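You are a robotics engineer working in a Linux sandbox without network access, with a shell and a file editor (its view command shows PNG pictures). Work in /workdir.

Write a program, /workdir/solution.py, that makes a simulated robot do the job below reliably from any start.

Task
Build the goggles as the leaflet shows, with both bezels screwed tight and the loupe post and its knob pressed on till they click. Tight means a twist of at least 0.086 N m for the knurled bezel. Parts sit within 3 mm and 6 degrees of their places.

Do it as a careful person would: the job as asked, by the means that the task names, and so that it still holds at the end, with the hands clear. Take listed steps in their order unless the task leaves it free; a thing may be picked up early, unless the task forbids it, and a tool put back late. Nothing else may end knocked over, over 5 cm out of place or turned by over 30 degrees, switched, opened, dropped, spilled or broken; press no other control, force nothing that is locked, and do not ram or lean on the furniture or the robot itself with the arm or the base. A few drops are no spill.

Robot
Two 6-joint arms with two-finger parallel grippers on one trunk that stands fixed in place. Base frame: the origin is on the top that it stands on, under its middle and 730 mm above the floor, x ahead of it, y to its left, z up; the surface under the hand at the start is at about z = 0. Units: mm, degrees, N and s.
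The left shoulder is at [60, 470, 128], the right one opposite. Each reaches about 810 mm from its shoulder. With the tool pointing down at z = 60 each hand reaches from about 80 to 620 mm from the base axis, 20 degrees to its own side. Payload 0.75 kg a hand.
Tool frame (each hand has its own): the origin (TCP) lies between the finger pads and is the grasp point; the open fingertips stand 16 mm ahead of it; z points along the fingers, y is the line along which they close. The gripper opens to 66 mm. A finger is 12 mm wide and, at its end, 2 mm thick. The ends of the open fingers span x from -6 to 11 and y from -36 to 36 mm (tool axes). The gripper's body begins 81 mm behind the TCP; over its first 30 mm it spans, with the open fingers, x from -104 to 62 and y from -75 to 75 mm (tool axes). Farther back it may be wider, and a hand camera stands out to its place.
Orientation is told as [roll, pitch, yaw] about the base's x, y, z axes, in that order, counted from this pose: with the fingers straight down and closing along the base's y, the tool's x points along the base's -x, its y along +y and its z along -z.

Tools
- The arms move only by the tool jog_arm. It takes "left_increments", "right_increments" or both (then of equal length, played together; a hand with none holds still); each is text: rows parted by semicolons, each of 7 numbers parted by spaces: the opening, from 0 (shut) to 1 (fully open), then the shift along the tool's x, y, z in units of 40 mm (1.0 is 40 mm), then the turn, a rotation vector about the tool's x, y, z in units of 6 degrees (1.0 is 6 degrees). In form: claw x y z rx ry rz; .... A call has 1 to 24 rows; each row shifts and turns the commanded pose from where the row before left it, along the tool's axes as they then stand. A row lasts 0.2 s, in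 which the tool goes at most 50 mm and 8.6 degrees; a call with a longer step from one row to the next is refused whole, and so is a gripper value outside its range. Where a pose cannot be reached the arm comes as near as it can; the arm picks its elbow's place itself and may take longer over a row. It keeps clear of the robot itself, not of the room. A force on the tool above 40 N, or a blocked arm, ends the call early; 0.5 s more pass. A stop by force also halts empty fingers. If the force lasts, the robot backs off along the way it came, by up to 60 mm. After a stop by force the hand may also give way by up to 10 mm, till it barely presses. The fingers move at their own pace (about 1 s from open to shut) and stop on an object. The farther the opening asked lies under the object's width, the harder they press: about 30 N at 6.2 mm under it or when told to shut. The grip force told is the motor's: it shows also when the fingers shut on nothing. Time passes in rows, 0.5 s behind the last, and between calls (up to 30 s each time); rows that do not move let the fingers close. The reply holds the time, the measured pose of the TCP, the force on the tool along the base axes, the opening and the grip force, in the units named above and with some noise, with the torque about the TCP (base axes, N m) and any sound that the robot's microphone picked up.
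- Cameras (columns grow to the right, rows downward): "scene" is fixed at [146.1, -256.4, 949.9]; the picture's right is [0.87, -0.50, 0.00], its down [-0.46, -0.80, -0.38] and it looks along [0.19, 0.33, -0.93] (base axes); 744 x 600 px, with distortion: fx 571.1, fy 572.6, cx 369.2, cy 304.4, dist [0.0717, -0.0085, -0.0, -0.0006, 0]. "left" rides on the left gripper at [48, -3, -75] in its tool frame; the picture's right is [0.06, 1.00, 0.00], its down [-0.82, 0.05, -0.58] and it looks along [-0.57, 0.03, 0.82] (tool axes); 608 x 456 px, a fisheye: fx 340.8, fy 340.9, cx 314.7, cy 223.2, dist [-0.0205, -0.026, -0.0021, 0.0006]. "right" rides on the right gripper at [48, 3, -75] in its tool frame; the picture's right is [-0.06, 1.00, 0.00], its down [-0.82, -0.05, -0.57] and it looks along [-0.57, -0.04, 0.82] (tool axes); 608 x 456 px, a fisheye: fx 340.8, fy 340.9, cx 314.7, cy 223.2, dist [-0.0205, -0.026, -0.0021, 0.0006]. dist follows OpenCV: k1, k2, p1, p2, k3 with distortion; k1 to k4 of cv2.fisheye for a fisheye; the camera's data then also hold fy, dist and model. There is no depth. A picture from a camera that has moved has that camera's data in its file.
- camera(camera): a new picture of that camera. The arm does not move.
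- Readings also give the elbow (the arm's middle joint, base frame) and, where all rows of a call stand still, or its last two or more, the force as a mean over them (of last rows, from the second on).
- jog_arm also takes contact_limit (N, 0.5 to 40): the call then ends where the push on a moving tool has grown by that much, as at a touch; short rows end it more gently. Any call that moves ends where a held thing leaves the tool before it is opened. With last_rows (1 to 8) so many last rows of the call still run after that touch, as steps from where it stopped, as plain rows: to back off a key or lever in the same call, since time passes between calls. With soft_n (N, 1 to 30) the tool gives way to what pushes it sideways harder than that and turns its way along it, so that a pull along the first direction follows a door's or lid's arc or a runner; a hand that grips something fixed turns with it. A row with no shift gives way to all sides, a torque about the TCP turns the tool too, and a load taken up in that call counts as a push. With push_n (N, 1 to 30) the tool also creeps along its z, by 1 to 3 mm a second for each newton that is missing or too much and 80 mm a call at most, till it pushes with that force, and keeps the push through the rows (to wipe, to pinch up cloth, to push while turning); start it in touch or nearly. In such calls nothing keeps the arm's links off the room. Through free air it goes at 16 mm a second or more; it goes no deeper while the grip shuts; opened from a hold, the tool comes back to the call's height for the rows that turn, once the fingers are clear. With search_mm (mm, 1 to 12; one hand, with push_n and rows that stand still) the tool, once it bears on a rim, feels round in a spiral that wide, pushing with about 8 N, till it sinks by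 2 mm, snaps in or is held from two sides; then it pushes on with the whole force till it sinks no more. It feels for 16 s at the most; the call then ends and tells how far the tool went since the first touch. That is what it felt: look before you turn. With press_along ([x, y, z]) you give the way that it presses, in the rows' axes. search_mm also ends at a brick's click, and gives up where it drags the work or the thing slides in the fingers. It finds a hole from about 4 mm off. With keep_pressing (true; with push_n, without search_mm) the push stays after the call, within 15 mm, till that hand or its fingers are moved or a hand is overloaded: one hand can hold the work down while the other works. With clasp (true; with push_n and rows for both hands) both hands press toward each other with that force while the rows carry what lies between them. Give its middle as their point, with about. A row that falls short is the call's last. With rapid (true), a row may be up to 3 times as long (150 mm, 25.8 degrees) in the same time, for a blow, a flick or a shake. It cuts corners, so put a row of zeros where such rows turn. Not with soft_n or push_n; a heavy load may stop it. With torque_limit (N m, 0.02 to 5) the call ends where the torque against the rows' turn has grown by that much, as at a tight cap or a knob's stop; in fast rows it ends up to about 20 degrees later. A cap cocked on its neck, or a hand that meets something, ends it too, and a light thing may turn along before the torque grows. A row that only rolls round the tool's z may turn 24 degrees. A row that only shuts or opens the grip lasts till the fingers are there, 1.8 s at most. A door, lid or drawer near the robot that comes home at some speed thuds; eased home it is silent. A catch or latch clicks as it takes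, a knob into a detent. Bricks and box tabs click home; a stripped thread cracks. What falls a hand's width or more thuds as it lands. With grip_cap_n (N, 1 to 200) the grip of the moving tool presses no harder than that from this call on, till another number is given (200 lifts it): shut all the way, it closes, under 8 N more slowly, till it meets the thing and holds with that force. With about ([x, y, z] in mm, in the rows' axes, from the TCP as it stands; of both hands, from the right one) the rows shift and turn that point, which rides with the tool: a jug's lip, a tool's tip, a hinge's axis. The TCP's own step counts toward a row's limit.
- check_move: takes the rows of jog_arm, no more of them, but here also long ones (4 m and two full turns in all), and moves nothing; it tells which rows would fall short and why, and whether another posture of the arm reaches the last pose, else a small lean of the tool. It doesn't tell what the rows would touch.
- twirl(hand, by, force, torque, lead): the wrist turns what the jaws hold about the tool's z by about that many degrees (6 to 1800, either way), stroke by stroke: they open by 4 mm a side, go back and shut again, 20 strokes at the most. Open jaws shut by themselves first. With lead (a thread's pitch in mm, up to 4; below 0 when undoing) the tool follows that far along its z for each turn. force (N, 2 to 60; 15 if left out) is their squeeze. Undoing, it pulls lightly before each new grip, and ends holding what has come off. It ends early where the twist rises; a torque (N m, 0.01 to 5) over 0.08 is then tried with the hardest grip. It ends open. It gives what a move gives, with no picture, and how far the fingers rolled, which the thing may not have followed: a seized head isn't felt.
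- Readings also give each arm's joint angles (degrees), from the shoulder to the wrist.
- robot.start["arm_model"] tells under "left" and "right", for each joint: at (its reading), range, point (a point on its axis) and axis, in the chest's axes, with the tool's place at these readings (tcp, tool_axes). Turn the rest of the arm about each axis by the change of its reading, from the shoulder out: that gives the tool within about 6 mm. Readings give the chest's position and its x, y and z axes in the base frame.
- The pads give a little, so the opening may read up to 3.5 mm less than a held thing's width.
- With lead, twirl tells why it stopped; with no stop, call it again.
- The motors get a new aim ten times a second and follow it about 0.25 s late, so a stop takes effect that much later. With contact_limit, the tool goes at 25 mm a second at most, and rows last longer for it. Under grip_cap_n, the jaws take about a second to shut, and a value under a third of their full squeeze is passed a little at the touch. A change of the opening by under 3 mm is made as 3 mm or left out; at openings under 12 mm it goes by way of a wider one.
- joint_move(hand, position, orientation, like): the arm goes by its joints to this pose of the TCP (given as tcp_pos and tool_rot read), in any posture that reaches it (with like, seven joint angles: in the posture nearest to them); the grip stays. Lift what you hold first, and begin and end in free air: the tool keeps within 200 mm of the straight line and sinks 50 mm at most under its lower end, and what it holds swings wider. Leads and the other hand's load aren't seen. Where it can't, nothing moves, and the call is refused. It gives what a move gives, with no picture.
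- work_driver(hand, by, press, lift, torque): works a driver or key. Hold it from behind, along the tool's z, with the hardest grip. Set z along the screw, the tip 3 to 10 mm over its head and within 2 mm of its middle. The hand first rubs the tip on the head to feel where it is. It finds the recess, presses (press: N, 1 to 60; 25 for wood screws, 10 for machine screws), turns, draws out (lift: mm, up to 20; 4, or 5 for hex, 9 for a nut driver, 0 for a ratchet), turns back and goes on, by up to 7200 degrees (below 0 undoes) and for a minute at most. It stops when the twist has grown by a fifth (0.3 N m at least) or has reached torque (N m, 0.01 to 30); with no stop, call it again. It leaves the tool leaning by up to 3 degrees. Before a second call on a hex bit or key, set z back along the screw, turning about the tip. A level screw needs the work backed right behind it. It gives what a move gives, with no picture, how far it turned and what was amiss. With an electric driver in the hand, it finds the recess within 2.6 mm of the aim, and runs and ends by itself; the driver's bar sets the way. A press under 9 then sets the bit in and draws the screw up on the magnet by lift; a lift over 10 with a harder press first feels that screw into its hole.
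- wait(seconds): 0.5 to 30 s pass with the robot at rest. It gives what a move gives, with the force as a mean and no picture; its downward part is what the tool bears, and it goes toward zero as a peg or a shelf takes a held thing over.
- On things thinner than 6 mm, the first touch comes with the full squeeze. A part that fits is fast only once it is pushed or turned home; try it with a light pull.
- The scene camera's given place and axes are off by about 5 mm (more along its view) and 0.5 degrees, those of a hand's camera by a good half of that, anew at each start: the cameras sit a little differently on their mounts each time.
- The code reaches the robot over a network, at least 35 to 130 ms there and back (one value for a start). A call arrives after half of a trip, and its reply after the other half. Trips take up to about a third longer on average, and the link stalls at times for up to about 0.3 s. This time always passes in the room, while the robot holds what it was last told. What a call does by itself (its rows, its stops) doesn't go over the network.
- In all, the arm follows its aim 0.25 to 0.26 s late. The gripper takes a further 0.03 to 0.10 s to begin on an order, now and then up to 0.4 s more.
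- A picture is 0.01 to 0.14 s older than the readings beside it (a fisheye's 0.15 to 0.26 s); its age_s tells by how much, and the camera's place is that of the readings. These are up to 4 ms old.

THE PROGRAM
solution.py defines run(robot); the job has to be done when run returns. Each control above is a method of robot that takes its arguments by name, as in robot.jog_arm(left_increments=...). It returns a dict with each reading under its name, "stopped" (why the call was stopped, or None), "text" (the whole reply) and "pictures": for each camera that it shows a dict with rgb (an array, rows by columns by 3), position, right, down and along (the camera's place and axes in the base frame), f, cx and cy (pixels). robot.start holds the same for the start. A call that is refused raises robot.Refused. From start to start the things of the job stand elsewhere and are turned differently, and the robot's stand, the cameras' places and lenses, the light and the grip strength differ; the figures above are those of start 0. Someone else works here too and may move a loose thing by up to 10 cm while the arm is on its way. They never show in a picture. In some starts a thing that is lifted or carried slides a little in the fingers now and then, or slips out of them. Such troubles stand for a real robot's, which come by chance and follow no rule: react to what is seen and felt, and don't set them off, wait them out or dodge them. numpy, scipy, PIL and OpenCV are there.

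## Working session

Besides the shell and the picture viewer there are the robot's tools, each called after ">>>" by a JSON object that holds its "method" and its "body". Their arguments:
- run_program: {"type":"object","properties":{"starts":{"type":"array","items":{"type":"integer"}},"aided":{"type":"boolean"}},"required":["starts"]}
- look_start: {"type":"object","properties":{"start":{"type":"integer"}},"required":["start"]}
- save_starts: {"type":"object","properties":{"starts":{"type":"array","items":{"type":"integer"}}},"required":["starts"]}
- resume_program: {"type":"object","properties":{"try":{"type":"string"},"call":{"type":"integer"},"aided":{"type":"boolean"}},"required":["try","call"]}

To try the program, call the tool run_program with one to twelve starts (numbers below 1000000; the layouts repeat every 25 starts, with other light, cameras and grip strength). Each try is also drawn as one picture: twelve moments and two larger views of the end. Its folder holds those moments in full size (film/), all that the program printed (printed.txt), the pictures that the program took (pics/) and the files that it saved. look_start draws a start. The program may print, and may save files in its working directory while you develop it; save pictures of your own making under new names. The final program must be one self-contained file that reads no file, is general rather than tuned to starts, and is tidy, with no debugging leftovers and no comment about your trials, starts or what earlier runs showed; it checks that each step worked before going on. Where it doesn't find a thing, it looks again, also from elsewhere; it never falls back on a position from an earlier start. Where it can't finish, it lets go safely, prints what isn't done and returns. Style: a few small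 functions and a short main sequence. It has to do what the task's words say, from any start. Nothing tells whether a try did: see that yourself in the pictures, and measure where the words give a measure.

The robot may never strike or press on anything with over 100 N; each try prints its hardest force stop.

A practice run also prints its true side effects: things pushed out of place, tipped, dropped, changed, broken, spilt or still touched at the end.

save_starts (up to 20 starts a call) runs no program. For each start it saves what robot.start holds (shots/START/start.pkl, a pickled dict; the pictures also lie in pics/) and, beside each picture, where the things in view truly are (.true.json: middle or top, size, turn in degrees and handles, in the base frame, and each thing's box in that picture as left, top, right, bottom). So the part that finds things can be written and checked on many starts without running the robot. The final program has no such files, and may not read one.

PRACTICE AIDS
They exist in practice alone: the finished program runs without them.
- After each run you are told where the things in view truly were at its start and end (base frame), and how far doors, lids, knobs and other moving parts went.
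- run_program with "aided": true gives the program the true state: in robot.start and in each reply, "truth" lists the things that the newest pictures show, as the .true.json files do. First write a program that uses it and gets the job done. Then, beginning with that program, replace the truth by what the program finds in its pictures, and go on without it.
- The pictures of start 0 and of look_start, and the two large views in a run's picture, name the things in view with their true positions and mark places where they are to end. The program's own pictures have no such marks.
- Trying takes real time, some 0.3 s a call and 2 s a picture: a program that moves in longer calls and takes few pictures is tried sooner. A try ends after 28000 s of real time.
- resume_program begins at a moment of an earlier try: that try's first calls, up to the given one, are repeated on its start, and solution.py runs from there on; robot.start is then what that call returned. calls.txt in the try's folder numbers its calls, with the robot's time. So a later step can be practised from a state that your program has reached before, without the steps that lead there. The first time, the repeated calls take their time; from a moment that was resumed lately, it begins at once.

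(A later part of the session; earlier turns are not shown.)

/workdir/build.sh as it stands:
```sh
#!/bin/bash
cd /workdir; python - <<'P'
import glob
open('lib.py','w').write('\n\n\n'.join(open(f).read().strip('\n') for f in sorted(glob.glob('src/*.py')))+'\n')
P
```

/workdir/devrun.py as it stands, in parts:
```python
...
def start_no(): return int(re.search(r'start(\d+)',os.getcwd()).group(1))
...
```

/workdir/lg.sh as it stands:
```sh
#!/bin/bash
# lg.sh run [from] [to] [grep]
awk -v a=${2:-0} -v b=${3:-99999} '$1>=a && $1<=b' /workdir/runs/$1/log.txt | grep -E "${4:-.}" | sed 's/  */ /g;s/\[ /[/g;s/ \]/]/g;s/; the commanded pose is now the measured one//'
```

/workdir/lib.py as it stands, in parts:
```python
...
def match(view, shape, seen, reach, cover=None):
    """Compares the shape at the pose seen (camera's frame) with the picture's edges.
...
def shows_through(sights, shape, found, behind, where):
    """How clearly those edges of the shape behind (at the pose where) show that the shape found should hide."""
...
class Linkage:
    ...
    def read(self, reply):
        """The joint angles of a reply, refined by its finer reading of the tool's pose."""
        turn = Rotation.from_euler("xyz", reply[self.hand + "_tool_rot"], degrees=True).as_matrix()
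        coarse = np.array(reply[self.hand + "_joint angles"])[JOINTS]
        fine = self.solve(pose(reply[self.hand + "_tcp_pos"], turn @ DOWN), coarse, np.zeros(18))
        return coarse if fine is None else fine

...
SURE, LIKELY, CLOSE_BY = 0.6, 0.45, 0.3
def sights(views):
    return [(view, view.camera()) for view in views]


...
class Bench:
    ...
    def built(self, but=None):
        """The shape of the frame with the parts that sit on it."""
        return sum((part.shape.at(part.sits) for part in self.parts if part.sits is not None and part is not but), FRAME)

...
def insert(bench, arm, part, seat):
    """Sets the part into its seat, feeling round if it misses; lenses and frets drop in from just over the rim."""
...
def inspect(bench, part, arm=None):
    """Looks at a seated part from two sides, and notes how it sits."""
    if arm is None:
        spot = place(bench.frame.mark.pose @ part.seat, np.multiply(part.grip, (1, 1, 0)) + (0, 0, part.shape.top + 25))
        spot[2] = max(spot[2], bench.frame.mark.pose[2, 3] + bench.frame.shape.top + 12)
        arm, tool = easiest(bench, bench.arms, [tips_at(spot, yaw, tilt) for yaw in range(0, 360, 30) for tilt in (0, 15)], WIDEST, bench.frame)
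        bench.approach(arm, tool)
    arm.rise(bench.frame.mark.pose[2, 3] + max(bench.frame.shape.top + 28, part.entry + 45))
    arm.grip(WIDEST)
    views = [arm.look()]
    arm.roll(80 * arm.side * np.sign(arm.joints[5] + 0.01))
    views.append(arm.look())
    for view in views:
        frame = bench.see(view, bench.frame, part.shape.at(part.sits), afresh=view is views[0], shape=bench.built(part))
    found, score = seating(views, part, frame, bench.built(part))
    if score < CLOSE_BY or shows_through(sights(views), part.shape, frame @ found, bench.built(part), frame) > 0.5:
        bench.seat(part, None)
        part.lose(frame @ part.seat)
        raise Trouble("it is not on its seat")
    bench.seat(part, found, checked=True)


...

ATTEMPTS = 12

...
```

View /workdir/pics/m.png

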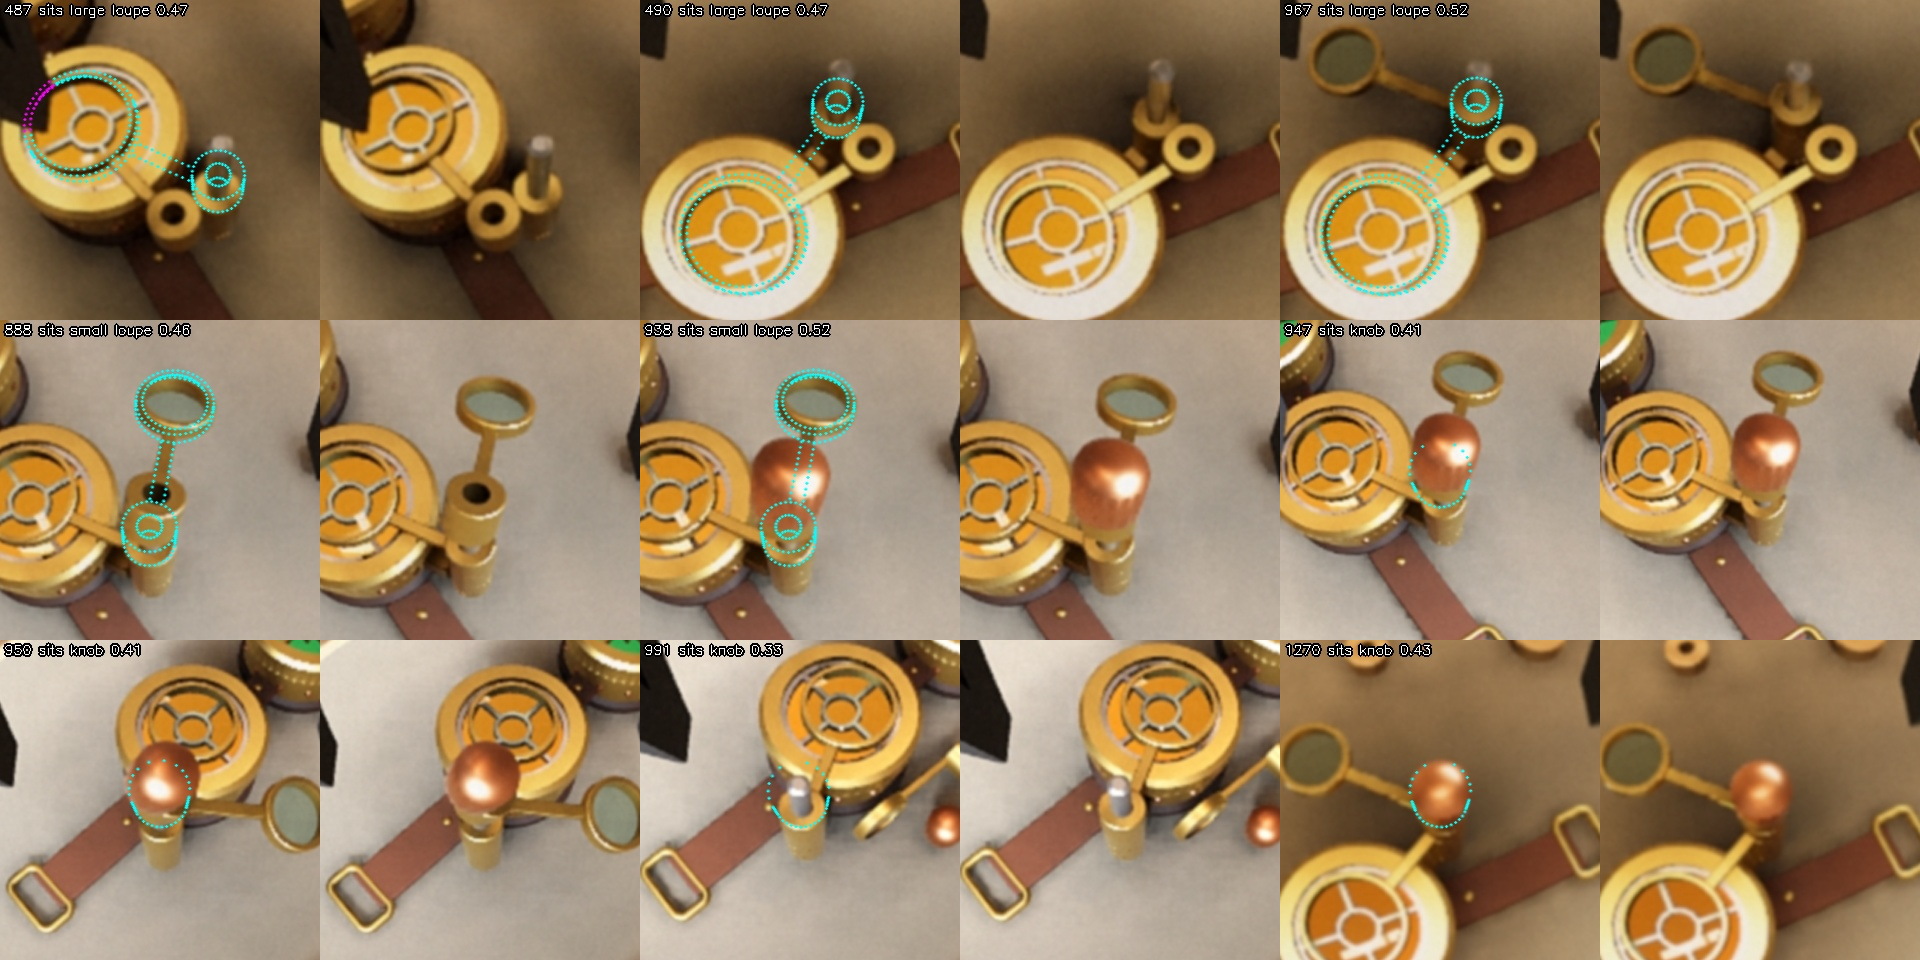

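```bash
cd /workdir; python - <<'P'
import re,glob
for kind in ('small loupe','large loupe'):
  v=[]
  for f in sorted(glob.glob('/workdir/runs/0[34][0-9]_*/log.txt')):
    r=f.split('/')[3]
    if int(r[:3])<33 or r in('038_start2004','046_start2015','046_start2016'): continue
    for l in open(f):
        m=re.match(r'(\d+)\s+INSPECT %s ([\d.]+) (?:thru ([\d.]+) )?\[(.*?)\]'%kind,l)
        if m and not(r=='046_start2014' and int(m[1])<900 and float(m[2])<.5): v.append((float(m[2]),m[3] or '',r[:3]+'/'+r[9:],m[1],m[4].split()[-1]))
  print(kind,sorted(v)[:10],len(v))
P
./lg.sh 046_start2016 607 615 | grep -v None| cut -c1-200; ./lg.sh 046_start2016 689 783 | grep -v None | cut -c1-200;  ./lg.sh 046_start2016 1365 1380 | grep -v None | cut -c1-200; ./lg.sh 046_start2014 760 930 '==|TROUBLE|INSPECT|found|settle|see small' | cut -c1-150
```

```text
small loupe [(0.41, '0.19', '046/2014', '903', '111.89'), (0.56, '', '035/26', '804', '2.47'), (0.59, '', '033/8', '527', '0.33'), (0.61, '', '033/8', '632', '0.56'), (0.62, '0.11', '043/2007', '813', '0.83'), (0.62, '0.11', '043/2007', '985', '0.35'), (0.63, '', '035/17', '1101', '0.41'), (0.63, '', '035/26', '701', '2.23'), (0.63, '0.1', '043/2007', '1338', '1.1'), (0.63, '0.12', '043/2007', '1030', '0.54')] 81
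large loupe [(0.54, '', '036/17', '841', '-0.04'), (0.56, '', '035/26', '794', '-1.39'), (0.56, '', '036/17', '748', '-0.13'), (0.58, '', '036/17', '624', '0.45'), (0.59, '', '035/17', '1196', '-1.45'), (0.59, '', '035/26', '665', '-0.26'), (0.59, '', '035/35', '613', '-0.63'), (0.6, '', '036/17', '646', '0.65'), (0.6, '0.21', '046/2014', '1279', '-1.63'), (0.61, '', '034/9', '469', '-0.28')] 125
607 study [392.65 39.62 9.02] -> 0.67 [384.79 22.89 9.88] 172.96 44s
607 found [384.72 24.86 11.36] 172.45 loose [([391.0, 27.0, 12.0], 173)]
607 plan large loupe lean 172>80 ('right', 'hold 140', ['yaw 71 tilt 33 side 3', 'yaw -156 tilt -60 side 0']) 1s
614 see large loupe 0.64 moved [-1.2 0.38 0.38 2.58 0.25 0.57] own [0.02 0.01 -0.01 -0.04 0.01]
615 settle 0 [11.31 4.54 27.14] ang [0.92 -3.01 1.96] F 22.7
615 TROUBLE lib.Trouble: the right hand meets something
689 study [400.9 40.71 10.9] -> 0.68 [403.76 44.04 9.85] 172.51 34s
689 found [403.26 44.91 11.02] 172.49 loose [([409.0, 47.0, 12.0], 173)]
689 plan large loupe lean 172>80 ('right', 'hold 140', ['yaw 71 tilt 33 side 2', 'yaw -156 tilt -60 side 0']) 1s
695 see large loupe 0.65 moved [-1.03 0.43 -0.38 1.74 0.05 0.64] own [-0.07 -0.01 0.03 -0.01 -0.02]
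697 settle 1 [-0.63 0.26 -0.96] ang [-0.38 0.09 -0.14] F 0.4
699 see large loupe 0.6 moved [-0.05 -0.07 0.02 0.03 0.02 -0.02] own [-0.16 -0.06 0.04 0.04 0.]
712 settle 13 [2.46 0.47 6.47] ang [2.21 -3.56 2.8] F 16.2
712 TROUBLE lib.Trouble: the right hand meets something
718 == 7 large loupe t=2224
718 LOCATE large loupe [403.29 46.07 11.28]
733 study [403.29 46.07 11.28] -> 0.67 [403.43 43.88 10.09] 172.75 38s
733 found [403.09 44.65 11.04] 172.57 loose [([409.0, 47.0, 12.0], 173)]
733 plan large loupe lean 173>80 ('right', 'hold 140', ['yaw 71 tilt 33 side 2', 'yaw -156 tilt -60 side 0']) 1s
740 see large loupe 0.65 moved [-0.89 0.35 -0.46 1.67 0.19 0.62] own [-0.06 0. 0.03 -0.01 -0.01]
741 settle 0 [-0.5 0.42 1.13] ang [-0.2 0.15 -0.26] F 2.5
743 see large loupe 0.63 moved [0.24 0.09 -0.12 0. 0.04 -0.01] own [0.25 0.09 -0.09 -0.01 0.03]
750 settle 7 [0.34 0.46 0.92] ang [1.23 -1.33 0.39] F 4.8
754 inhand 0.62 w 12.7 [-3.97 2.54 1.38 0.28 -0.62 2.2] at [1.44 -0.07 17.29]
760 inhand 0.58 w 12.7 [-0.04 0.06 0. -0.03 0.14 0.38] at [1.41 -0.01 17.32]
781 settle 20 [-0.08 0.74 -0.84] ang [0.29 -0.83 -0.18] F 0.2
783 not done large loupe
783 == 7 large loupe t=2385
783 LOCATE large loupe [233.77 49.42 43.53]
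1365 study [319.22 84.64 45.] -> 0.21 [278.63 78.2 6.31] 80.21 56s
1365 found [360.94 16.34 18.5] 87.3 loose [([367.0, 18.0, 19.0], 90)]
1365 plan small loupe lean 87>12 ('left', 'hold 70', ['yaw -2 tilt -17 side -1', 'yaw 6 tilt 58 side 1']) 1s
1371 see small loupe 0.67 moved [-0.75 2.28 0.86 -0.04 -0.26 -6.96] own [-0.12 -1.79 0.05 0.06 0.12]
1373 settle 1 [0.55 0.28 0.21] ang [-0.15 -0.37 -0.42] F -0.4
1375 see small loupe 0.65 moved [1.4 -3.06 0.08 0.2 0.05 0.61] own [0.1 0.54 -0.02 0.02 -0.07]
1378 settle 2 [0.27 -1.12 6.51] ang [0.97 0.28 0.67] F 16.0
1378 TROUBLE lib.Trouble: the left hand meets something
760 INSPECT small loupe 0.34 thru 0.49 [0.57 -0.07 1.18 85.31] [-0.52 -0.23 -0.07 -0.73 -1.07]
781 settle 14 [0.29 0.03 -0.81] ang [-0.12 -0.82 0.15] F -0.5
790 INSPECT small loupe 0.41 thru 0.39 [1.17 -3.1 0.11 75.03] [0.21 -1.15 -3.1 -0.07 0.1]
808 settle 11 [-0.1 0.4 0.33] ang [-0.12 -0.54 0.03] F -3.0
817 INSPECT small loupe 0.43 thru 0.39 [1.13 -2.42 0.72 75.02] [0.24 -1.11 -2.42 0.77 0.11]
866 settle 42 [-0.63 0.43 -1.19] ang [-0.18 -0.47 -0.34] F 0.5
875 INSPECT small loupe 0.4 thru 0.39 [1.34 -2.41 1.62 74.68] [0.3 -1.3 -2.41 -0.31 1.71]
894 settle 12 [0.29 0.4 -0.57] ang [-0.24 -0.44 -0.12] F 0.5
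903 INSPECT small loupe 0.41 thru 0.19 [0.83 -1.09 2.31 111.89] [-0.13 -0.82 -1.09 -2.05 1.79]
903 == 7 large loupe t=2218
913 INSPECT large loupe 0.71 thru 0.22 [0.38 0.22 1.48 -0.72] [-0.21 0.31 0.22 -0.54 -1.38]
913 == 8 small loupe t=2235
923 TROUBLE lib.Trouble: it is not on its seat
929 == 8 small loupe t=2262
```

```bash
cd /workdir; python - <<'P'
s=open('src/80_finish.py').read()
old='''    if score < CLOSE_BY or shows_through(sights(views), part.shape, frame @ found, bench.built(part), frame) > 0.5:
'''
new='''    through = shows_through(sights(views), part.shape, frame @ found, bench.built(part), frame)
    if score < (0.48 if part.loupe else CLOSE_BY) or through > min(0.5, score - 0.15):
'''
assert old in s
open('src/80_finish.py','w').write(s.replace(old,new))
s=open('src/90_main.py').read()
open('src/90_main.py','w').write(s.replace('ATTEMPTS = 12','ATTEMPTS = 20'))
P
./build.sh; cat > solution.py <<'P'
import sys
sys.path.insert(0,'/workdir')
import devrun
def run(robot):
    n=devrun.start_no()
    call,last={2015:(479,7),2016:(881,8),2013:(831,9)}[n]
    devrun.run(robot,resume='046_start%d'%n,call=call,last=last)
P
ls runs/046_start2015/state0479.pkl runs/046_start2016/state0881.pkl runs/046_start2013/state0831.pkl
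```

```text
runs/046_start2013/state0831.pkl
runs/046_start2015/state0479.pkl
runs/046_start2016/state0881.pkl
```

>>> {"method": "resume_program", "body": {"try": "046_start2015", "call": 479, "aided": true}}

```text
start 2015: the program ran to its end; ended at 697 s after 88 calls; force stops 0; side effects: none; picture: runs/047_start2015/film.png
truly, at the start (base frame, mm): goggle frame middle [325.0, 50.0, 27.0], turned -90.0 degrees; green lens middle [350.0, -165.0, 21.0], turned -90.0 degrees; orange lens middle [415.0, 220.0, 21.0], turned -90.0 degrees; copper cog fret middle [415.0, -110.0, 21.0], turned -90.0 degrees; silver cross fret middle [350.0, 265.0, 21.0], turned -90.0 degrees; large loupe middle [436.0, 65.0, 15.0], turned -70.0 degrees; small loupe middle [472.0, 271.0, 15.0], turned 179.0 degrees; knurled bezel middle [275.0, 225.0, 15.0], turned -90.0 degrees; knurled bezel middle [274.0, -215.0, 15.0], turned 69.0 degrees; loupe post middle [440.0, -35.0, 40.0], turned -90.0 degrees; copper knob middle [498.0, 61.0, 17.0], turned 161.0 degrees; beige project board middle [370.0, 50.0, 10.0], turned -90.0 degrees; goggles leaflet middle [643.0, 44.0, 133.0], turned -90.0 degrees
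truly, at the end (base frame, mm): goggle frame middle [321.0, 50.0, 27.0], turned -92.0 degrees; green lens middle [323.0, 89.0, 41.0], turned -81.0 degrees; orange lens middle [320.0, 11.0, 41.0], turned -118.0 degrees; copper cog fret middle [323.0, 89.0, 44.0], turned -92.0 degrees; silver cross fret middle [320.0, 11.0, 44.0], turned -93.0 degrees; large loupe middle [327.0, -4.0, 56.0], turned -61.0 degrees; small loupe middle [473.0, 271.0, 15.0], turned 179.0 degrees; knurled bezel middle [323.0, 89.0, 43.0], turned -112.0 degrees; knurled bezel middle [319.0, 11.0, 43.0], turned 68.0 degrees; loupe post middle [340.0, -28.0, 54.0], turned -82.0 degrees; copper knob middle [498.0, 61.0, 17.0], turned 161.0 degrees; beige project board middle [370.0, 50.0, 10.0], turned -90.0 degrees; goggles leaflet middle [643.0, 44.0, 133.0], turned -90.0 degrees
large loupe: it is not on its seat
```

>>> {"method": "resume_program", "body": {"try": "046_start2016", "call": 881, "aided": true}}

```text
start 2016: the program ran to its end; ended at 2298 s after 513 calls; force stops 0; side effects: none; picture: runs/048_start2016/film.png
truly, at the start (base frame, mm): goggle frame middle [325.0, 50.0, 27.0], turned -90.0 degrees; green lens middle [350.0, -165.0, 21.0], turned -90.0 degrees; orange lens middle [415.0, 220.0, 21.0], turned -90.0 degrees; copper cog fret middle [415.0, -110.0, 21.0], turned -90.0 degrees; silver cross fret middle [350.0, 265.0, 21.0], turned -90.0 degrees; large loupe middle [436.0, 65.0, 15.0], turned -70.0 degrees; small loupe middle [422.0, -184.0, 15.0], turned 144.0 degrees; knurled bezel middle [275.0, 225.0, 15.0], turned -90.0 degrees; knurled bezel middle [199.0, -104.0, 14.0], turned -2.0 degrees; loupe post middle [440.0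, -35.0, 40.0], turned -90.0 degrees; copper knob middle [507.0, 150.0, 17.0], turned 16.0 degrees; beige project board middle [370.0, 50.0, 10.0], turned -90.0 degrees; goggles leaflet middle [641.0, 60.0, 133.0], turned -90.0 degrees
truly, at the end (base frame, mm): goggle frame middle [326.0, 48.0, 27.0], turned -89.0 degrees; green lens middle [325.0, 87.0, 41.0], turned -66.0 degrees; orange lens middle [327.0, 9.0, 41.0], turned -113.0 degrees; copper cog fret middle [325.0, 87.0, 44.0], turned -90.0 degrees; silver cross fret middle [327.0, 9.0, 44.0], turned -89.0 degrees; large loupe middle [336.0, -6.0, 56.0], turned -59.0 degrees; small loupe middle [367.0, -11.0, 78.0], turned -134.0 degrees; knurled bezel middle [325.0, 87.0, 43.0], turned -116.0 degrees; knurled bezel middle [327.0, 9.0, 43.0], turned -123.0 degrees; loupe post middle [350.0, -29.0, 54.0], turned -82.0 degrees; copper knob middle [507.0, 150.0, 17.0], turned 16.0 degrees
truly, parts that move: light switch rocker turns from -7 (shut) to 7 (open) degrees: 7 at the start, 7 to 7 on the way, 7 at the end
small loupe: it is not on its seat
the small loupe is not to be seen
Not done: small loupe, knob
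```

```bash
cd /workdir; ./build.sh; cp lib.py solution.py; cp lib.py good7.py; diff good6.py good7.py; grep -n -E "open\(|pickle|import |truth|print\(" solution.py; grep -n -i -E "#.*(trial|earlier run|start [0-9])|\"\"\".*(trial|earlier run)" solution.py; python -c "import solution"
```

```text
601d600
<         self.order = order
603a603
>         self.order = order
606,607c606,608
<         """Stays in place, but presses on nothing."""
<         self.command(self.joints - SAG)
---
>         """Stays in place, but presses on nothing; close to the other hand, the robot may refuse that."""
>         with suppress(OutOfReach):
>             self.command(self.joints - SAG)
1496c1497,1498
<     if score < CLOSE_BY or shows_through(sights(views), part.shape, frame @ found, bench.built(part), frame) > 0.5:
---
>     through = shows_through(sights(views), part.shape, frame @ found, bench.built(part), frame)
>     if score < (0.48 if part.loupe else CLOSE_BY) or through > min(0.5, score - 0.15):
1578c1580
<     tool = bench.frame.mark.pose @ tips_at((0, CUP_SPAN / 2 + 108 * arm.side, 0.5), -65 * arm.side, 40, 8.9)
---
>     tool = bench.frame.mark.pose @ tips_at((0, CUP_SPAN / 2 + 108 * arm.side, 0.5), -80 * arm.side, 40, 8.9)
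1662c1664
< ATTEMPTS = 12
---
> ATTEMPTS = 20
6:from collections import Counter
7:from contextlib import suppress
8:from dataclasses import dataclass
9:from itertools import product
11:import cv2
12:import numpy as np
13:from numpy.linalg import inv, norm
14:from scipy.spatial.transform import Rotation
1701:            print(f"{arm.hand} hand: {trouble}")
1714:            print(f"{part.name}: {trouble}")
1724:        print(failure)
1727:    print("Not done: " + ", ".join(missing) if missing else "The goggles are built.")
```

>>> {"method": "run_program", "body": {"starts": [63,64,65,66,67,68,69,70,71,72,73,74]}}

```text
start 63: the program ran to its end; ended at 907 s after 742 calls; force stops 0; side effects: none; picture: runs/049_start63/film.png
truly, at the start (base frame, mm): goggle frame middle [325.0, 50.0, 27.0], turned -90.0 degrees; green lens middle [350.0, -165.0, 21.0], turned -90.0 degrees; orange lens middle [415.0, 220.0, 21.0], turned -90.0 degrees; copper cog fret middle [415.0, -110.0, 21.0], turned -90.0 degrees; silver cross fret middle [350.0, 265.0, 21.0], turned -90.0 degrees; large loupe middle [436.0, 65.0, 15.0], turned -70.0 degrees; small loupe middle [497.0, -133.0, 15.0], turned -8.0 degrees; knurled bezel middle [218.0, 236.0, 15.0], turned 1.0 degrees; knurled bezel middle [197.0, -129.0, 13.0], turned -68.0 degrees; loupe post middle [440.0, -35.0, 40.0], turned -90.0 degrees; copper knob middle [500.0, 169.0, 17.0], turned -144.0 degrees; beige project board middle [370.0, 50.0, 10.0], turned -90.0 degrees; goggles leaflet middle [640.0, 50.0, 133.0], turned -90.0 degrees
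truly, at the end (base frame, mm): goggle frame middle [324.0, 52.0, 27.0], turned -92.0 degrees; green lens middle [325.0, 91.0, 41.0], turned -45.0 degrees; orange lens middle [322.0, 13.0, 41.0], turned -118.0 degrees; copper cog fret middle [325.0, 91.0, 44.0], turned -91.0 degrees; silver cross fret middle [322.0, 13.0, 44.0], turned -92.0 degrees; large loupe middle [331.0, -2.0, 56.0], turned -63.0 degrees; small loupe middle [361.0, -8.0, 69.0], turned -136.0 degrees; knurled bezel middle [325.0, 91.0, 43.0], turned -17.0 degrees; knurled bezel middle [322.0, 13.0, 43.0], turned -37.0 degrees; loupe post middle [343.0, -25.0, 54.0], turned -86.0 degrees; copper knob middle [343.0, -25.0, 83.0], turned 152.0 degrees
The goggles are built.

start 64: the program ran to its end; ended at 764 s after 633 calls; force stops 0; side effects: none; picture: runs/049_start64/film.png
truly, at the start (base frame, mm): goggle frame middle [325.0, 50.0, 27.0], turned -90.0 degrees; green lens middle [350.0, -165.0, 21.0], turned -90.0 degrees; orange lens middle [415.0, 220.0, 21.0], turned -90.0 degrees; copper cog fret middle [415.0, -110.0, 21.0], turned -90.0 degrees; silver cross fret middle [350.0, 265.0, 21.0], turned -90.0 degrees; large loupe middle [436.0, 65.0, 15.0], turned -70.0 degrees; small loupe middle [416.0, 331.0, 15.0], turned 17.0 degrees; knurled bezel middle [221.0, 248.0, 15.0], turned -8.0 degrees; knurled bezel middle [489.0, -128.0, 15.0], turned 99.0 degrees; loupe post middle [440.0, -35.0, 40.0], turned -90.0 degrees; copper knob middle [219.0, -128.0, 17.0], turned -93.0 degrees; beige project board middle [370.0, 50.0, 10.0], turned -90.0 degrees; goggles leaflet middle [645.0, 91.0, 133.0], turned -89.0 degrees
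truly, at the end (base frame, mm): goggle frame middle [326.0, 48.0, 27.0], turned -90.0 degrees; green lens middle [327.0, 86.0, 41.0], turned -79.0 degrees; orange lens middle [327.0, 9.0, 41.0], turned -116.0 degrees; copper cog fret middle [327.0, 86.0, 44.0], turned -90.0 degrees; silver cross fret middle [326.0, 8.0, 44.0], turned -91.0 degrees; large loupe middle [335.0, -6.0, 56.0], turned -62.0 degrees; small loupe middle [365.0, -12.0, 69.0], turned -135.0 degrees; knurled bezel middle [327.0, 86.0, 43.0], turned -34.0 degrees; knurled bezel middle [326.0, 9.0, 43.0], turned 73.0 degrees; loupe post middle [348.0, -30.0, 54.0], turned -83.0 degrees; copper knob middle [348.0, -30.0, 83.0], turned -92.0 degrees
The goggles are built.

start 65: the program ran to its end; ended at 1022 s after 833 calls; force stops 0; side effects: none; picture: runs/049_start65/film.png
truly, at the start (base frame, mm): goggle frame middle [325.0, 50.0, 27.0], turned -90.0 degrees; green lens middle [350.0, -165.0, 21.0], turned -90.0 degrees; orange lens middle [415.0, 220.0, 21.0], turned -90.0 degrees; copper cog fret middle [415.0, -110.0, 21.0], turned -90.0 degrees; silver cross fret middle [350.0, 265.0, 21.0], turned -90.0 degrees; large loupe middle [436.0, 65.0, 15.0], turned -70.0 degrees; small loupe middle [472.0, 271.0, 15.0], turned 179.0 degrees; knurled bezel middle [275.0, 225.0, 15.0], turned -90.0 degrees; knurled bezel middle [274.0, -215.0, 15.0], turned 69.0 degrees; loupe post middle [440.0, -35.0, 40.0], turned -90.0 degrees; copper knob middle [498.0, 61.0, 17.0], turned 161.0 degrees; beige project board middle [370.0, 50.0, 10.0], turned -90.0 degrees; goggles leaflet middle [643.0, 44.0, 133.0], turned -90.0 degrees
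truly, at the end (base frame, mm): goggle frame middle [329.0, 46.0, 27.0], turned -86.0 degrees; green lens middle [326.0, 85.0, 41.0], turned -75.0 degrees; orange lens middle [332.0, 7.0, 41.0], turned -112.0 degrees; copper cog fret middle [326.0, 84.0, 44.0], turned -85.0 degrees; silver cross fret middle [332.0, 7.0, 44.0], turned -86.0 degrees; large loupe middle [342.0, -7.0, 56.0], turned -57.0 degrees; small loupe middle [372.0, -11.0, 69.0], turned -130.0 degrees; knurled bezel middle [326.0, 85.0, 43.0], turned -104.0 degrees; knurled bezel middle [332.0, 7.0, 43.0], turned 67.0 degrees; loupe post middle [357.0, -30.0, 54.0], turned -78.0 degrees; copper knob middle [357.0, -29.0, 83.0], turned 166.0 degrees
large loupe: stopped in row 1 (left hand): the held thing left the tool; the commanded pose is now the measured one
left hand: stopped (left hand): the held thing left the tool; the commanded pose is now the measured one
large loupe: it is not on its seat
The goggles are built.

start 66: the program ran to its end; ended at 882 s after 779 calls; force stops 0; side effects: none; picture: runs/049_start66/film.png
truly, at the start (base frame, mm): goggle frame middle [325.0, 50.0, 27.0], turned -90.0 degrees; green lens middle [350.0, -165.0, 21.0], turned -90.0 degrees; orange lens middle [415.0, 220.0, 21.0], turned -90.0 degrees; copper cog fret middle [415.0, -110.0, 21.0], turned -90.0 degrees; silver cross fret middle [350.0, 265.0, 21.0], turned -90.0 degrees; large loupe middle [436.0, 65.0, 15.0], turned -70.0 degrees; small loupe middle [422.0, -184.0, 15.0], turned 144.0 degrees; knurled bezel middle [275.0, 225.0, 15.0], turned -90.0 degrees; knurled bezel middle [199.0, -104.0, 14.0], turned -2.0 degrees; loupe post middle [440.0, -35.0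, 40.0], turned -90.0 degrees; copper knob middle [507.0, 150.0, 17.0], turned 16.0 degrees; beige project board middle [370.0, 50.0, 10.0], turned -90.0 degrees; goggles leaflet middle [641.0, 60.0, 133.0], turned -90.0 degrees
truly, at the end (base frame, mm): goggle frame middle [323.0, 50.0, 27.0], turned -90.0 degrees; green lens middle [323.0, 89.0, 41.0], turned -67.0 degrees; orange lens middle [323.0, 11.0, 41.0], turned -116.0 degrees; copper cog fret middle [323.0, 88.0, 44.0], turned -89.0 degrees; silver cross fret middle [323.0, 11.0, 44.0], turned -90.0 degrees; large loupe middle [332.0, -4.0, 56.0], turned -61.0 degrees; small loupe middle [362.0, -10.0, 69.0], turned -136.0 degrees; knurled bezel middle [323.0, 89.0, 43.0], turned -119.0 degrees; knurled bezel middle [323.0, 11.0, 43.0], turned -124.0 degrees; loupe post middle [345.0, -27.0, 54.0], turned -83.0 degrees; copper knob middle [345.0, -27.0, 83.0], turned -38.0 degrees
The goggles are built.

start 67: the program ran to its end; ended at 815 s after 688 calls; force stops 0; side effects: none; picture: runs/049_start67/film.png
truly, at the start (base frame, mm): goggle frame middle [325.0, 50.0, 27.0], turned -90.0 degrees; green lens middle [350.0, -165.0, 21.0], turned -90.0 degrees; orange lens middle [415.0, 220.0, 21.0], turned -90.0 degrees; copper cog fret middle [415.0, -110.0, 21.0], turned -90.0 degrees; silver cross fret middle [350.0, 265.0, 21.0], turned -90.0 degrees; large loupe middle [436.0, 65.0, 15.0], turned -70.0 degrees; small loupe middle [505.0, 26.0, 15.0], turned 73.0 degrees; knurled bezel middle [216.0, 240.0, 15.0], turned -170.0 degrees; knurled bezel middle [183.0, -164.0, 11.0], turned 14.0 degrees; loupe post middle [440.0, -35.0, 40.0], turned -90.0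 degrees; copper knob middle [502.0, 151.0, 17.0], turned -104.0 degrees; beige project board middle [370.0, 50.0, 10.0], turned -90.0 degrees; goggles leaflet middle [640.0, 50.0, 133.0], turned -90.0 degrees
truly, at the end (base frame, mm): goggle frame middle [327.0, 50.0, 27.0], turned -90.0 degrees; green lens middle [327.0, 89.0, 41.0], turned -77.0 degrees; orange lens middle [327.0, 11.0, 41.0], turned -117.0 degrees; copper cog fret middle [327.0, 89.0, 44.0], turned -90.0 degrees; silver cross fret middle [327.0, 12.0, 44.0], turned -90.0 degrees; large loupe middle [336.0, -3.0, 56.0], turned -61.0 degrees; small loupe middle [366.0, -10.0, 69.0], turned -136.0 degrees; knurled bezel middle [327.0, 89.0, 43.0], turned 175.0 degrees; knurled bezel middle [327.0, 11.0, 43.0], turned 57.0 degrees; loupe post middle [349.0, -27.0, 54.0], turned -83.0 degrees; copper knob middle [349.0, -27.0, 83.0], turned -93.0 degrees
The goggles are built.

start 68: the program ran to its end; ended at 1267 s after 924 calls; force stops 0; side effects: none; picture: runs/049_start68/film.png
truly, at the start (base frame, mm): goggle frame middle [325.0, 50.0, 27.0], turned -90.0 degrees; green lens middle [350.0, -165.0, 21.0], turned -90.0 degrees; orange lens middle [415.0, 220.0, 21.0], turned -90.0 degrees; copper cog fret middle [415.0, -110.0, 21.0], turned -90.0 degrees; silver cross fret middle [350.0, 265.0, 21.0], turned -90.0 degrees; large loupe middle [471.0, 57.0, 15.0], turned 38.0 degrees; small loupe middle [315.0, 346.0, 15.0], turned -35.0 degrees; knurled bezel middle [218.0, 263.0, 15.0], turned -88.0 degrees; knurled bezel middle [251.0, -215.0, 15.0], turned 0.0 degrees; loupe post middle [440.0, -35.0, 40.0], turned -90.0 degrees; copper knob middle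 [410.0, -30.0, 17.0], turned -174.0 degrees; beige project board middle [370.0, 50.0, 10.0], turned -90.0 degrees; goggles leaflet middle [644.0, 15.0, 133.0], turned -90.0 degrees
truly, at the end (base frame, mm): goggle frame middle [326.0, 52.0, 27.0], turned -91.0 degrees; green lens middle [327.0, 90.0, 41.0], turned -81.0 degrees; orange lens middle [325.0, 13.0, 41.0], turned -117.0 degrees; copper cog fret middle [327.0, 90.0, 44.0], turned -91.0 degrees; silver cross fret middle [325.0, 13.0, 44.0], turned -91.0 degrees; large loupe middle [333.0, -2.0, 56.0], turned -62.0 degrees; small loupe middle [363.0, -9.0, 69.0], turned -136.0 degrees; knurled bezel middle [327.0, 91.0, 43.0], turned -108.0 degrees; knurled bezel middle [325.0, 13.0, 43.0], turned 43.0 degrees; loupe post middle [346.0, -26.0, 54.0], turned -85.0 degrees; copper knob middle [346.0, -26.0, 83.0], turned -162.0 degrees
right bezel: stopped in row 15 (right hand): the held thing left the tool; the commanded pose is now the measured one
knob: the knob is not where it was
The goggles are built.

start 69: the program ran to its end; ended at 917 s after 754 calls; force stops 0; side effects: none; picture: runs/049_start69/film.png
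truly, at the start (base frame, mm): goggle frame middle [325.0, 50.0, 27.0], turned -90.0 degrees; green lens middle [350.0, -165.0, 21.0], turned -90.0 degrees; orange lens middle [415.0, 220.0, 21.0], turned -90.0 degrees; copper cog fret middle [415.0, -110.0, 21.0], turned -90.0 degrees; silver cross fret middle [350.0, 265.0, 21.0], turned -90.0 degrees; large loupe middle [436.0, 65.0, 15.0], turned -70.0 degrees; small loupe middle [427.0, 297.0, 15.0], turned 113.0 degrees; knurled bezel middle [224.0, 270.0, 15.0], turned 67.0 degrees; knurled bezel middle [270.0, -167.0, 15.0], turned 13.0 degrees; loupe post middle [440.0, -35.0, 40.0], turned -90.0 degrees; copper knob middle [423.0, -162.0, 17.0], turned -145.0 degrees; beige project board middle [370.0, 50.0, 10.0], turned -90.0 degrees; goggles leaflet middle [640.0, 50.0, 133.0], turned -90.0 degrees
truly, at the end (base frame, mm): goggle frame middle [324.0, 50.0, 27.0], turned -91.0 degrees; green lens middle [324.0, 90.0, 41.0], turned -55.0 degrees; orange lens middle [323.0, 11.0, 41.0], turned -116.0 degrees; copper cog fret middle [325.0, 89.0, 44.0], turned -91.0 degrees; silver cross fret middle [324.0, 11.0, 44.0], turned -91.0 degrees; large loupe middle [332.0, -3.0, 56.0], turned -61.0 degrees; small loupe middle [362.0, -10.0, 69.0], turned -135.0 degrees; knurled bezel middle [324.0, 89.0, 43.0], turned 45.0 degrees; knurled bezel middle [323.0, 11.0, 43.0], turned 4.0 degrees; loupe post middle [345.0, -27.0, 54.0], turned -83.0 degrees; copper knob middle [345.0, -27.0, 83.0], turned -125.0 degrees
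The goggles are built.

start 70: the program ran to its end; ended at 881 s after 710 calls; force stops 0; side effects: none; picture: runs/049_start70/film.png
truly, at the start (base frame, mm): goggle frame middle [325.0, 50.0, 27.0], turned -90.0 degrees; green lens middle [350.0, -165.0, 21.0], turned -90.0 degrees; orange lens middle [415.0, 220.0, 21.0], turned -90.0 degrees; copper cog fret middle [415.0, -110.0, 21.0], turned -90.0 degrees; silver cross fret middle [350.0, 265.0, 21.0], turned -90.0 degrees; large loupe middle [459.0, 92.0, 15.0], turned 171.0 degrees; small loupe middle [495.0, 269.0, 15.0], turned -21.0 degrees; knurled bezel middle [183.0, 233.0, 11.0], turned 2.0 degrees; knurled bezel middle [229.0, -197.0, 15.0], turned -52.0 degrees; loupe post middle [440.0, -35.0, 40.0], turned -90.0 degrees; copper knob middle [303.0, -145.0, 17.0], turned 36.0 degrees; beige project board middle [370.0, 50.0, 10.0], turned -90.0 degrees; goggles leaflet middle [640.0, 50.0, 133.0], turned -90.0 degrees; light switch rocker middle [735.0, 450.0, 463.0], turned to 7.0 degrees (shut -7.0, open 7.0)
truly, at the end (base frame, mm): goggle frame middle [323.0, 52.0, 27.0], turned -90.0 degrees; green lens middle [324.0, 91.0, 41.0], turned -80.0 degrees; orange lens middle [323.0, 13.0, 41.0], turned -116.0 degrees; copper cog fret middle [323.0, 91.0, 44.0], turned -90.0 degrees; silver cross fret middle [323.0, 13.0, 44.0], turned -90.0 degrees; large loupe middle [332.0, -2.0, 56.0], turned -60.0 degrees; small loupe middle [362.0, -7.0, 69.0], turned -134.0 degrees; knurled bezel middle [323.0, 91.0, 43.0], turned -48.0 degrees; knurled bezel middle [323.0, 13.0, 43.0], turned -68.0 degrees; loupe post middle [345.0, -25.0, 54.0], turned -85.0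 degrees; copper knob middle [345.0, -25.0, 83.0], turned 49.0 degrees
truly, parts that move: light switch rocker turns from -7 (shut) to 7 (open) degrees: 7 at the start, 7 to 7 on the way, 7 at the end
right bezel: stopped in row 5 (right hand): the held thing left the tool; the commanded pose is now the measured one
large loupe: the left arm cannot reach there
The goggles are built.

start 71: the program ran to its end; ended at 848 s after 703 calls; force stops 0; side effects: none; picture: runs/049_start71/film.png
truly, at the start (base frame, mm): goggle frame middle [325.0, 50.0, 27.0], turned -90.0 degrees; green lens middle [350.0, -165.0, 21.0], turned -90.0 degrees; orange lens middle [415.0, 220.0, 21.0], turned -90.0 degrees; copper cog fret middle [415.0, -110.0, 21.0], turned -90.0 degrees; silver cross fret middle [350.0, 265.0, 21.0], turned -90.0 degrees; large loupe middle [466.0, 24.0, 15.0], turned 17.0 degrees; small loupe middle [388.0, 331.0, 15.0], turned 152.0 degrees; knurled bezel middle [272.0, 255.0, 15.0], turned 3.0 degrees; knurled bezel middle [203.0, -179.0, 15.0], turned 107.0 degrees; loupe post middle [440.0, -35.0, 40.0], turned -90.0 degrees; copper knob middle [462.0, -201.0, 17.0], turned 108.0 degrees; beige project board middle [370.0, 50.0, 10.0], turned -90.0 degrees; goggles leaflet middle [647.0, 26.0, 133.0], turned -90.0 degrees
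truly, at the end (base frame, mm): goggle frame middle [327.0, 48.0, 27.0], turned -88.0 degrees; green lens middle [325.0, 87.0, 41.0], turned -76.0 degrees; orange lens middle [329.0, 10.0, 41.0], turned -112.0 degrees; copper cog fret middle [325.0, 87.0, 44.0], turned -87.0 degrees; silver cross fret middle [329.0, 9.0, 44.0], turned -88.0 degrees; large loupe middle [338.0, -5.0, 57.0], turned -58.0 degrees; small loupe middle [368.0, -9.0, 69.0], turned -132.0 degrees; knurled bezel middle [325.0, 87.0, 43.0], turned -25.0 degrees; knurled bezel middle [328.0, 9.0, 43.0], turned 161.0 degrees; loupe post middle [352.0, -28.0, 54.0], turned -80.0 degrees; copper knob middle [352.0, -28.0, 83.0], turned 122.0 degrees
The goggles are built.

start 72: the program ran to its end; ended at 817 s after 676 calls; force stops 0; side effects: none; picture: runs/049_start72/film.png
truly, at the start (base frame, mm): goggle frame middle [325.0, 50.0, 27.0], turned -90.0 degrees; green lens middle [350.0, -165.0, 21.0], turned -90.0 degrees; orange lens middle [415.0, 220.0, 21.0], turned -90.0 degrees; copper cog fret middle [415.0, -110.0, 21.0], turned -90.0 degrees; silver cross fret middle [350.0, 265.0, 21.0], turned -90.0 degrees; large loupe middle [457.0, 41.0, 15.0], turned -171.0 degrees; small loupe middle [477.0, 141.0, 15.0], turned 91.0 degrees; knurled bezel middle [208.0, 241.0, 15.0], turned 159.0 degrees; knurled bezel middle [249.0, -166.0, 15.0], turned -179.0 degrees; loupe post middle [440.0, -35.0, 40.0], turned -90.0 degrees; copper knob middle [422.0, -177.0, 17.0], turned 5.0 degrees; beige project board middle [370.0, 50.0, 10.0], turned -90.0 degrees; goggles leaflet middle [640.0, 50.0, 133.0], turned -90.0 degrees
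truly, at the end (base frame, mm): goggle frame middle [325.0, 51.0, 27.0], turned -90.0 degrees; green lens middle [325.0, 90.0, 41.0], turned -54.0 degrees; orange lens middle [324.0, 12.0, 41.0], turned -116.0 degrees; copper cog fret middle [325.0, 90.0, 44.0], turned -91.0 degrees; silver cross fret middle [325.0, 12.0, 44.0], turned -90.0 degrees; large loupe middle [333.0, -3.0, 56.0], turned -61.0 degrees; small loupe middle [364.0, -9.0, 69.0], turned -136.0 degrees; knurled bezel middle [325.0, 90.0, 43.0], turned 143.0 degrees; knurled bezel middle [324.0, 12.0, 43.0], turned 161.0 degrees; loupe post middle [346.0, -26.0, 54.0], turned -83.0 degrees; copper knob middle [346.0, -26.0, 83.0], turned 34.0 degrees
The goggles are built.

start 73: the program ran to its end; ended at 975 s after 836 calls; force stops 0; side effects: none; picture: runs/049_start73/film.png
truly, at the start (base frame, mm): goggle frame middle [325.0, 50.0, 27.0], turned -90.0 degrees; green lens middle [350.0, -165.0, 21.0], turned -90.0 degrees; orange lens middle [415.0, 220.0, 21.0], turned -90.0 degrees; copper cog fret middle [415.0, -110.0, 21.0], turned -90.0 degrees; silver cross fret middle [350.0, 265.0, 21.0], turned -90.0 degrees; large loupe middle [447.0, 48.0, 15.0], turned 112.0 degrees; small loupe middle [383.0, 348.0, 15.0], turned -167.0 degrees; knurled bezel middle [254.0, 238.0, 15.0], turned 80.0 degrees; knurled bezel middle [262.0, -154.0, 15.0], turned 1.0 degrees; loupe post middle [440.0, -35.0, 40.0], turned -90.0 degrees; copper knob middle [469.0, -145.0, 17.0], turned 91.0 degrees; beige project board middle [370.0, 50.0, 10.0], turned -90.0 degrees; goggles leaflet middle [644.0, 47.0, 133.0], turned -90.0 degrees
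truly, at the end (base frame, mm): goggle frame middle [329.0, 50.0, 27.0], turned -90.0 degrees; green lens middle [328.0, 89.0, 41.0], turned -76.0 degrees; orange lens middle [329.0, 12.0, 41.0], turned -114.0 degrees; copper cog fret middle [328.0, 90.0, 44.0], turned -90.0 degrees; silver cross fret middle [329.0, 11.0, 44.0], turned -90.0 degrees; large loupe middle [337.0, -4.0, 56.0], turned -58.0 degrees; small loupe middle [368.0, -9.0, 69.0], turned -134.0 degrees; knurled bezel middle [328.0, 89.0, 43.0], turned 62.0 degrees; knurled bezel middle [329.0, 11.0, 43.0], turned -18.0 degrees; loupe post middle [351.0, -26.0, 54.0], turned -83.0 degrees; copper knob middle [351.0, -26.0, 83.0], turned 103.0 degrees
large loupe: the large loupe is not where it was
The goggles are built.

start 74: the program ran to its end; ended at 893 s after 706 calls; force stops 0; side effects: none; picture: runs/049_start74/film.png
truly, at the start (base frame, mm): goggle frame middle [325.0, 50.0, 27.0], turned -90.0 degrees; green lens middle [350.0, -165.0, 21.0], turned -90.0 degrees; orange lens middle [415.0, 220.0, 21.0], turned -90.0 degrees; copper cog fret middle [415.0, -110.0, 21.0], turned -90.0 degrees; silver cross fret middle [350.0, 265.0, 21.0], turned -90.0 degrees; large loupe middle [453.0, 105.0, 15.0], turned 142.0 degrees; small loupe middle [486.0, 208.0, 15.0], turned 77.0 degrees; knurled bezel middle [238.0, 242.0, 15.0], turned -155.0 degrees; knurled bezel middle [242.0, -94.0, 15.0], turned -8.0 degrees; loupe post middle [440.0, -35.0, 40.0], turned -90.0 degrees; copper knob middle [482.0, -196.0, 17.0], turned 10.0 degrees; beige project board middle [370.0, 50.0, 10.0], turned -90.0 degrees; goggles leaflet middle [640.0, 50.0, 133.0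], turned -90.0 degrees
truly, at the end (base frame, mm): goggle frame middle [324.0, 50.0, 27.0], turned -91.0 degrees; green lens middle [325.0, 88.0, 41.0], turned -54.0 degrees; orange lens middle [323.0, 11.0, 41.0], turned -116.0 degrees; copper cog fret middle [325.0, 89.0, 44.0], turned -91.0 degrees; silver cross fret middle [323.0, 11.0, 44.0], turned -91.0 degrees; large loupe middle [331.0, -4.0, 56.0], turned -61.0 degrees; small loupe middle [362.0, -11.0, 69.0], turned -136.0 degrees; knurled bezel middle [325.0, 89.0, 43.0], turned -164.0 degrees; knurled bezel middle [323.0, 11.0, 43.0], turned -15.0 degrees; loupe post middle [344.0, -28.0, 54.0], turned -83.0 degrees; copper knob middle [344.0, -28.0, 83.0], turned 71.0 degrees
right bezel: the right bezel is not where it was
The goggles are built.
```

```bash
cd /workdir; cmp solution.py good7.py && cmp solution.py runs/049_start63/solution.py && echo same; python - <<'P'
import numpy as np,glob,cv2
# frame(x,y,yaw); green, orange; cog(x,y,yaw), cross; large(x,y,z,yaw), small; bezel L, R; post; knob
E={63:[(324,52,-92),(325,91),(322,13),(325,91,-91),(322,13,-92),(331,-2,-63),(361,-8,-136),(325,91),(322,13),(343,-25),(343,-25)],
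64:[(326,48,-90),(327,86),(327,9),(327,86,-90),(326,8,-91),(335,-6,-62),(365,-12,-135),(327,86),(326,9),(348,-30),(348,-30)],
65:[(329,46,-86),(326,85),(332,7),(326,84,-85),(332,7,-86),(342,-7,-57),(372,-11,-130),(326,85),(332,7),(357,-30),(357,-29)],
66:[(323,50,-90),(323,89),(323,11),(323,88,-89),(323,11,-90),(332,-4,-61),(362,-10,-136),(323,89),(323,11),(345,-27),(345,-27)],
67:[(327,50,-90),(327,89),(327,11),(327,89,-90),(327,12,-90),(336,-3,-61),(366,-10,-136),(327,89),(327,11),(349,-27),(349,-27)],
68:[(326,52,-91),(327,90),(325,13),(327,90,-91),(325,13,-91),(333,-2,-62),(363,-9,-136),(327,91),(325,13),(346,-26),(346,-26)],
69:[(324,50,-91),(324,90),(323,11),(325,89,-91),(324,11,-91),(332,-3,-61),(362,-10,-135),(324,89),(323,11),(345,-27),(345,-27)],
70:[(323,52,-90),(324,91),(323,13),(323,91,-90),(323,13,-90),(332,-2,-60),(362,-7,-134),(323,91),(323,13),(345,-25),(345,-25)],
71:[(327,48,-88),(325,87),(329,10),(325,87,-87),(329,9,-88),(338,-5,-58),(368,-9,-132),(325,87),(328,9),(352,-28),(352,-28)],
72:[(325,51,-90),(325,90),(324,12),(325,90,-91),(325,12,-90),(333,-3,-61),(364,-9,-136),(325,90),(324,12),(346,-26),(346,-26)],
73:[(329,50,-90),(328,89),(329,12),(328,90,-90),(329,11,-90),(337,-4,-58),(368,-9,-134),(328,89),(329,11),(351,-26),(351,-26)],
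74:[(324,50,-91),(325,88),(323,11),(325,89,-91),(323,11,-91),(331,-4,-61),(362,-11,-136),(325,89),(323,11),(344,-28),(344,-28)]}
lug=np.array([22,-77.1]);u=lambda a:np.array([np.cos(np.radians(a)),np.sin(np.radians(a))])
N=[(0,39),(0,-39),(0,39,-90),(0,-39,-90),(*(lug-27.05*u(-60)),-60),(*(lug-24.55*u(-135)),-135),(0,39),(0,-39),tuple(lug),tuple(lug)]
for s,(f,*P) in E.items():
    a=f[2]+90;R=np.array([u(a),u(a+90)])
    print(s,'worst mm %.1f'%max(np.linalg.norm(R@(np.array(p[:2])-f[:2])-n[:2]) for p,n in zip(P,N)),'worst deg',max(abs(p[2]-a-n[2]) for p,n in zip(P,N) if len(n)>2))
ims=[]
for s in E:
    f=sorted(glob.glob('runs/049_start%d/pics/*[tf]t.png'%s)+glob.glob('runs/049_start%d/pics/*right.png'%s),key=lambda x:int(x.split('/')[-1].split('_')[0]))[-1]
    im=cv2.resize(cv2.imread(f)[::-1,::-1][20:360,80:530].copy(),(450,340));cv2.putText(im,str(s),(5,22),0,.7,(255,255,255),2);ims.append(im)
cv2.imwrite('pics/m.png',np.vstack([np.hstack(ims[i:i+4]) for i in (0,4,8)]))
P
```

```text
same
63 worst mm 1.1 worst deg 1
64 worst mm 1.4 worst deg 2
65 worst mm 0.9 worst deg 1
66 worst mm 1.0 worst deg 1
67 worst mm 1.0 worst deg 1
68 worst mm 1.4 worst deg 1
69 worst mm 1.2 worst deg 1
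70 worst mm 1.0 worst deg 1
71 worst mm 1.4 worst deg 1
72 worst mm 1.0 worst deg 1
73 worst mm 1.4 worst deg 2
74 worst mm 1.0 worst deg 0
```

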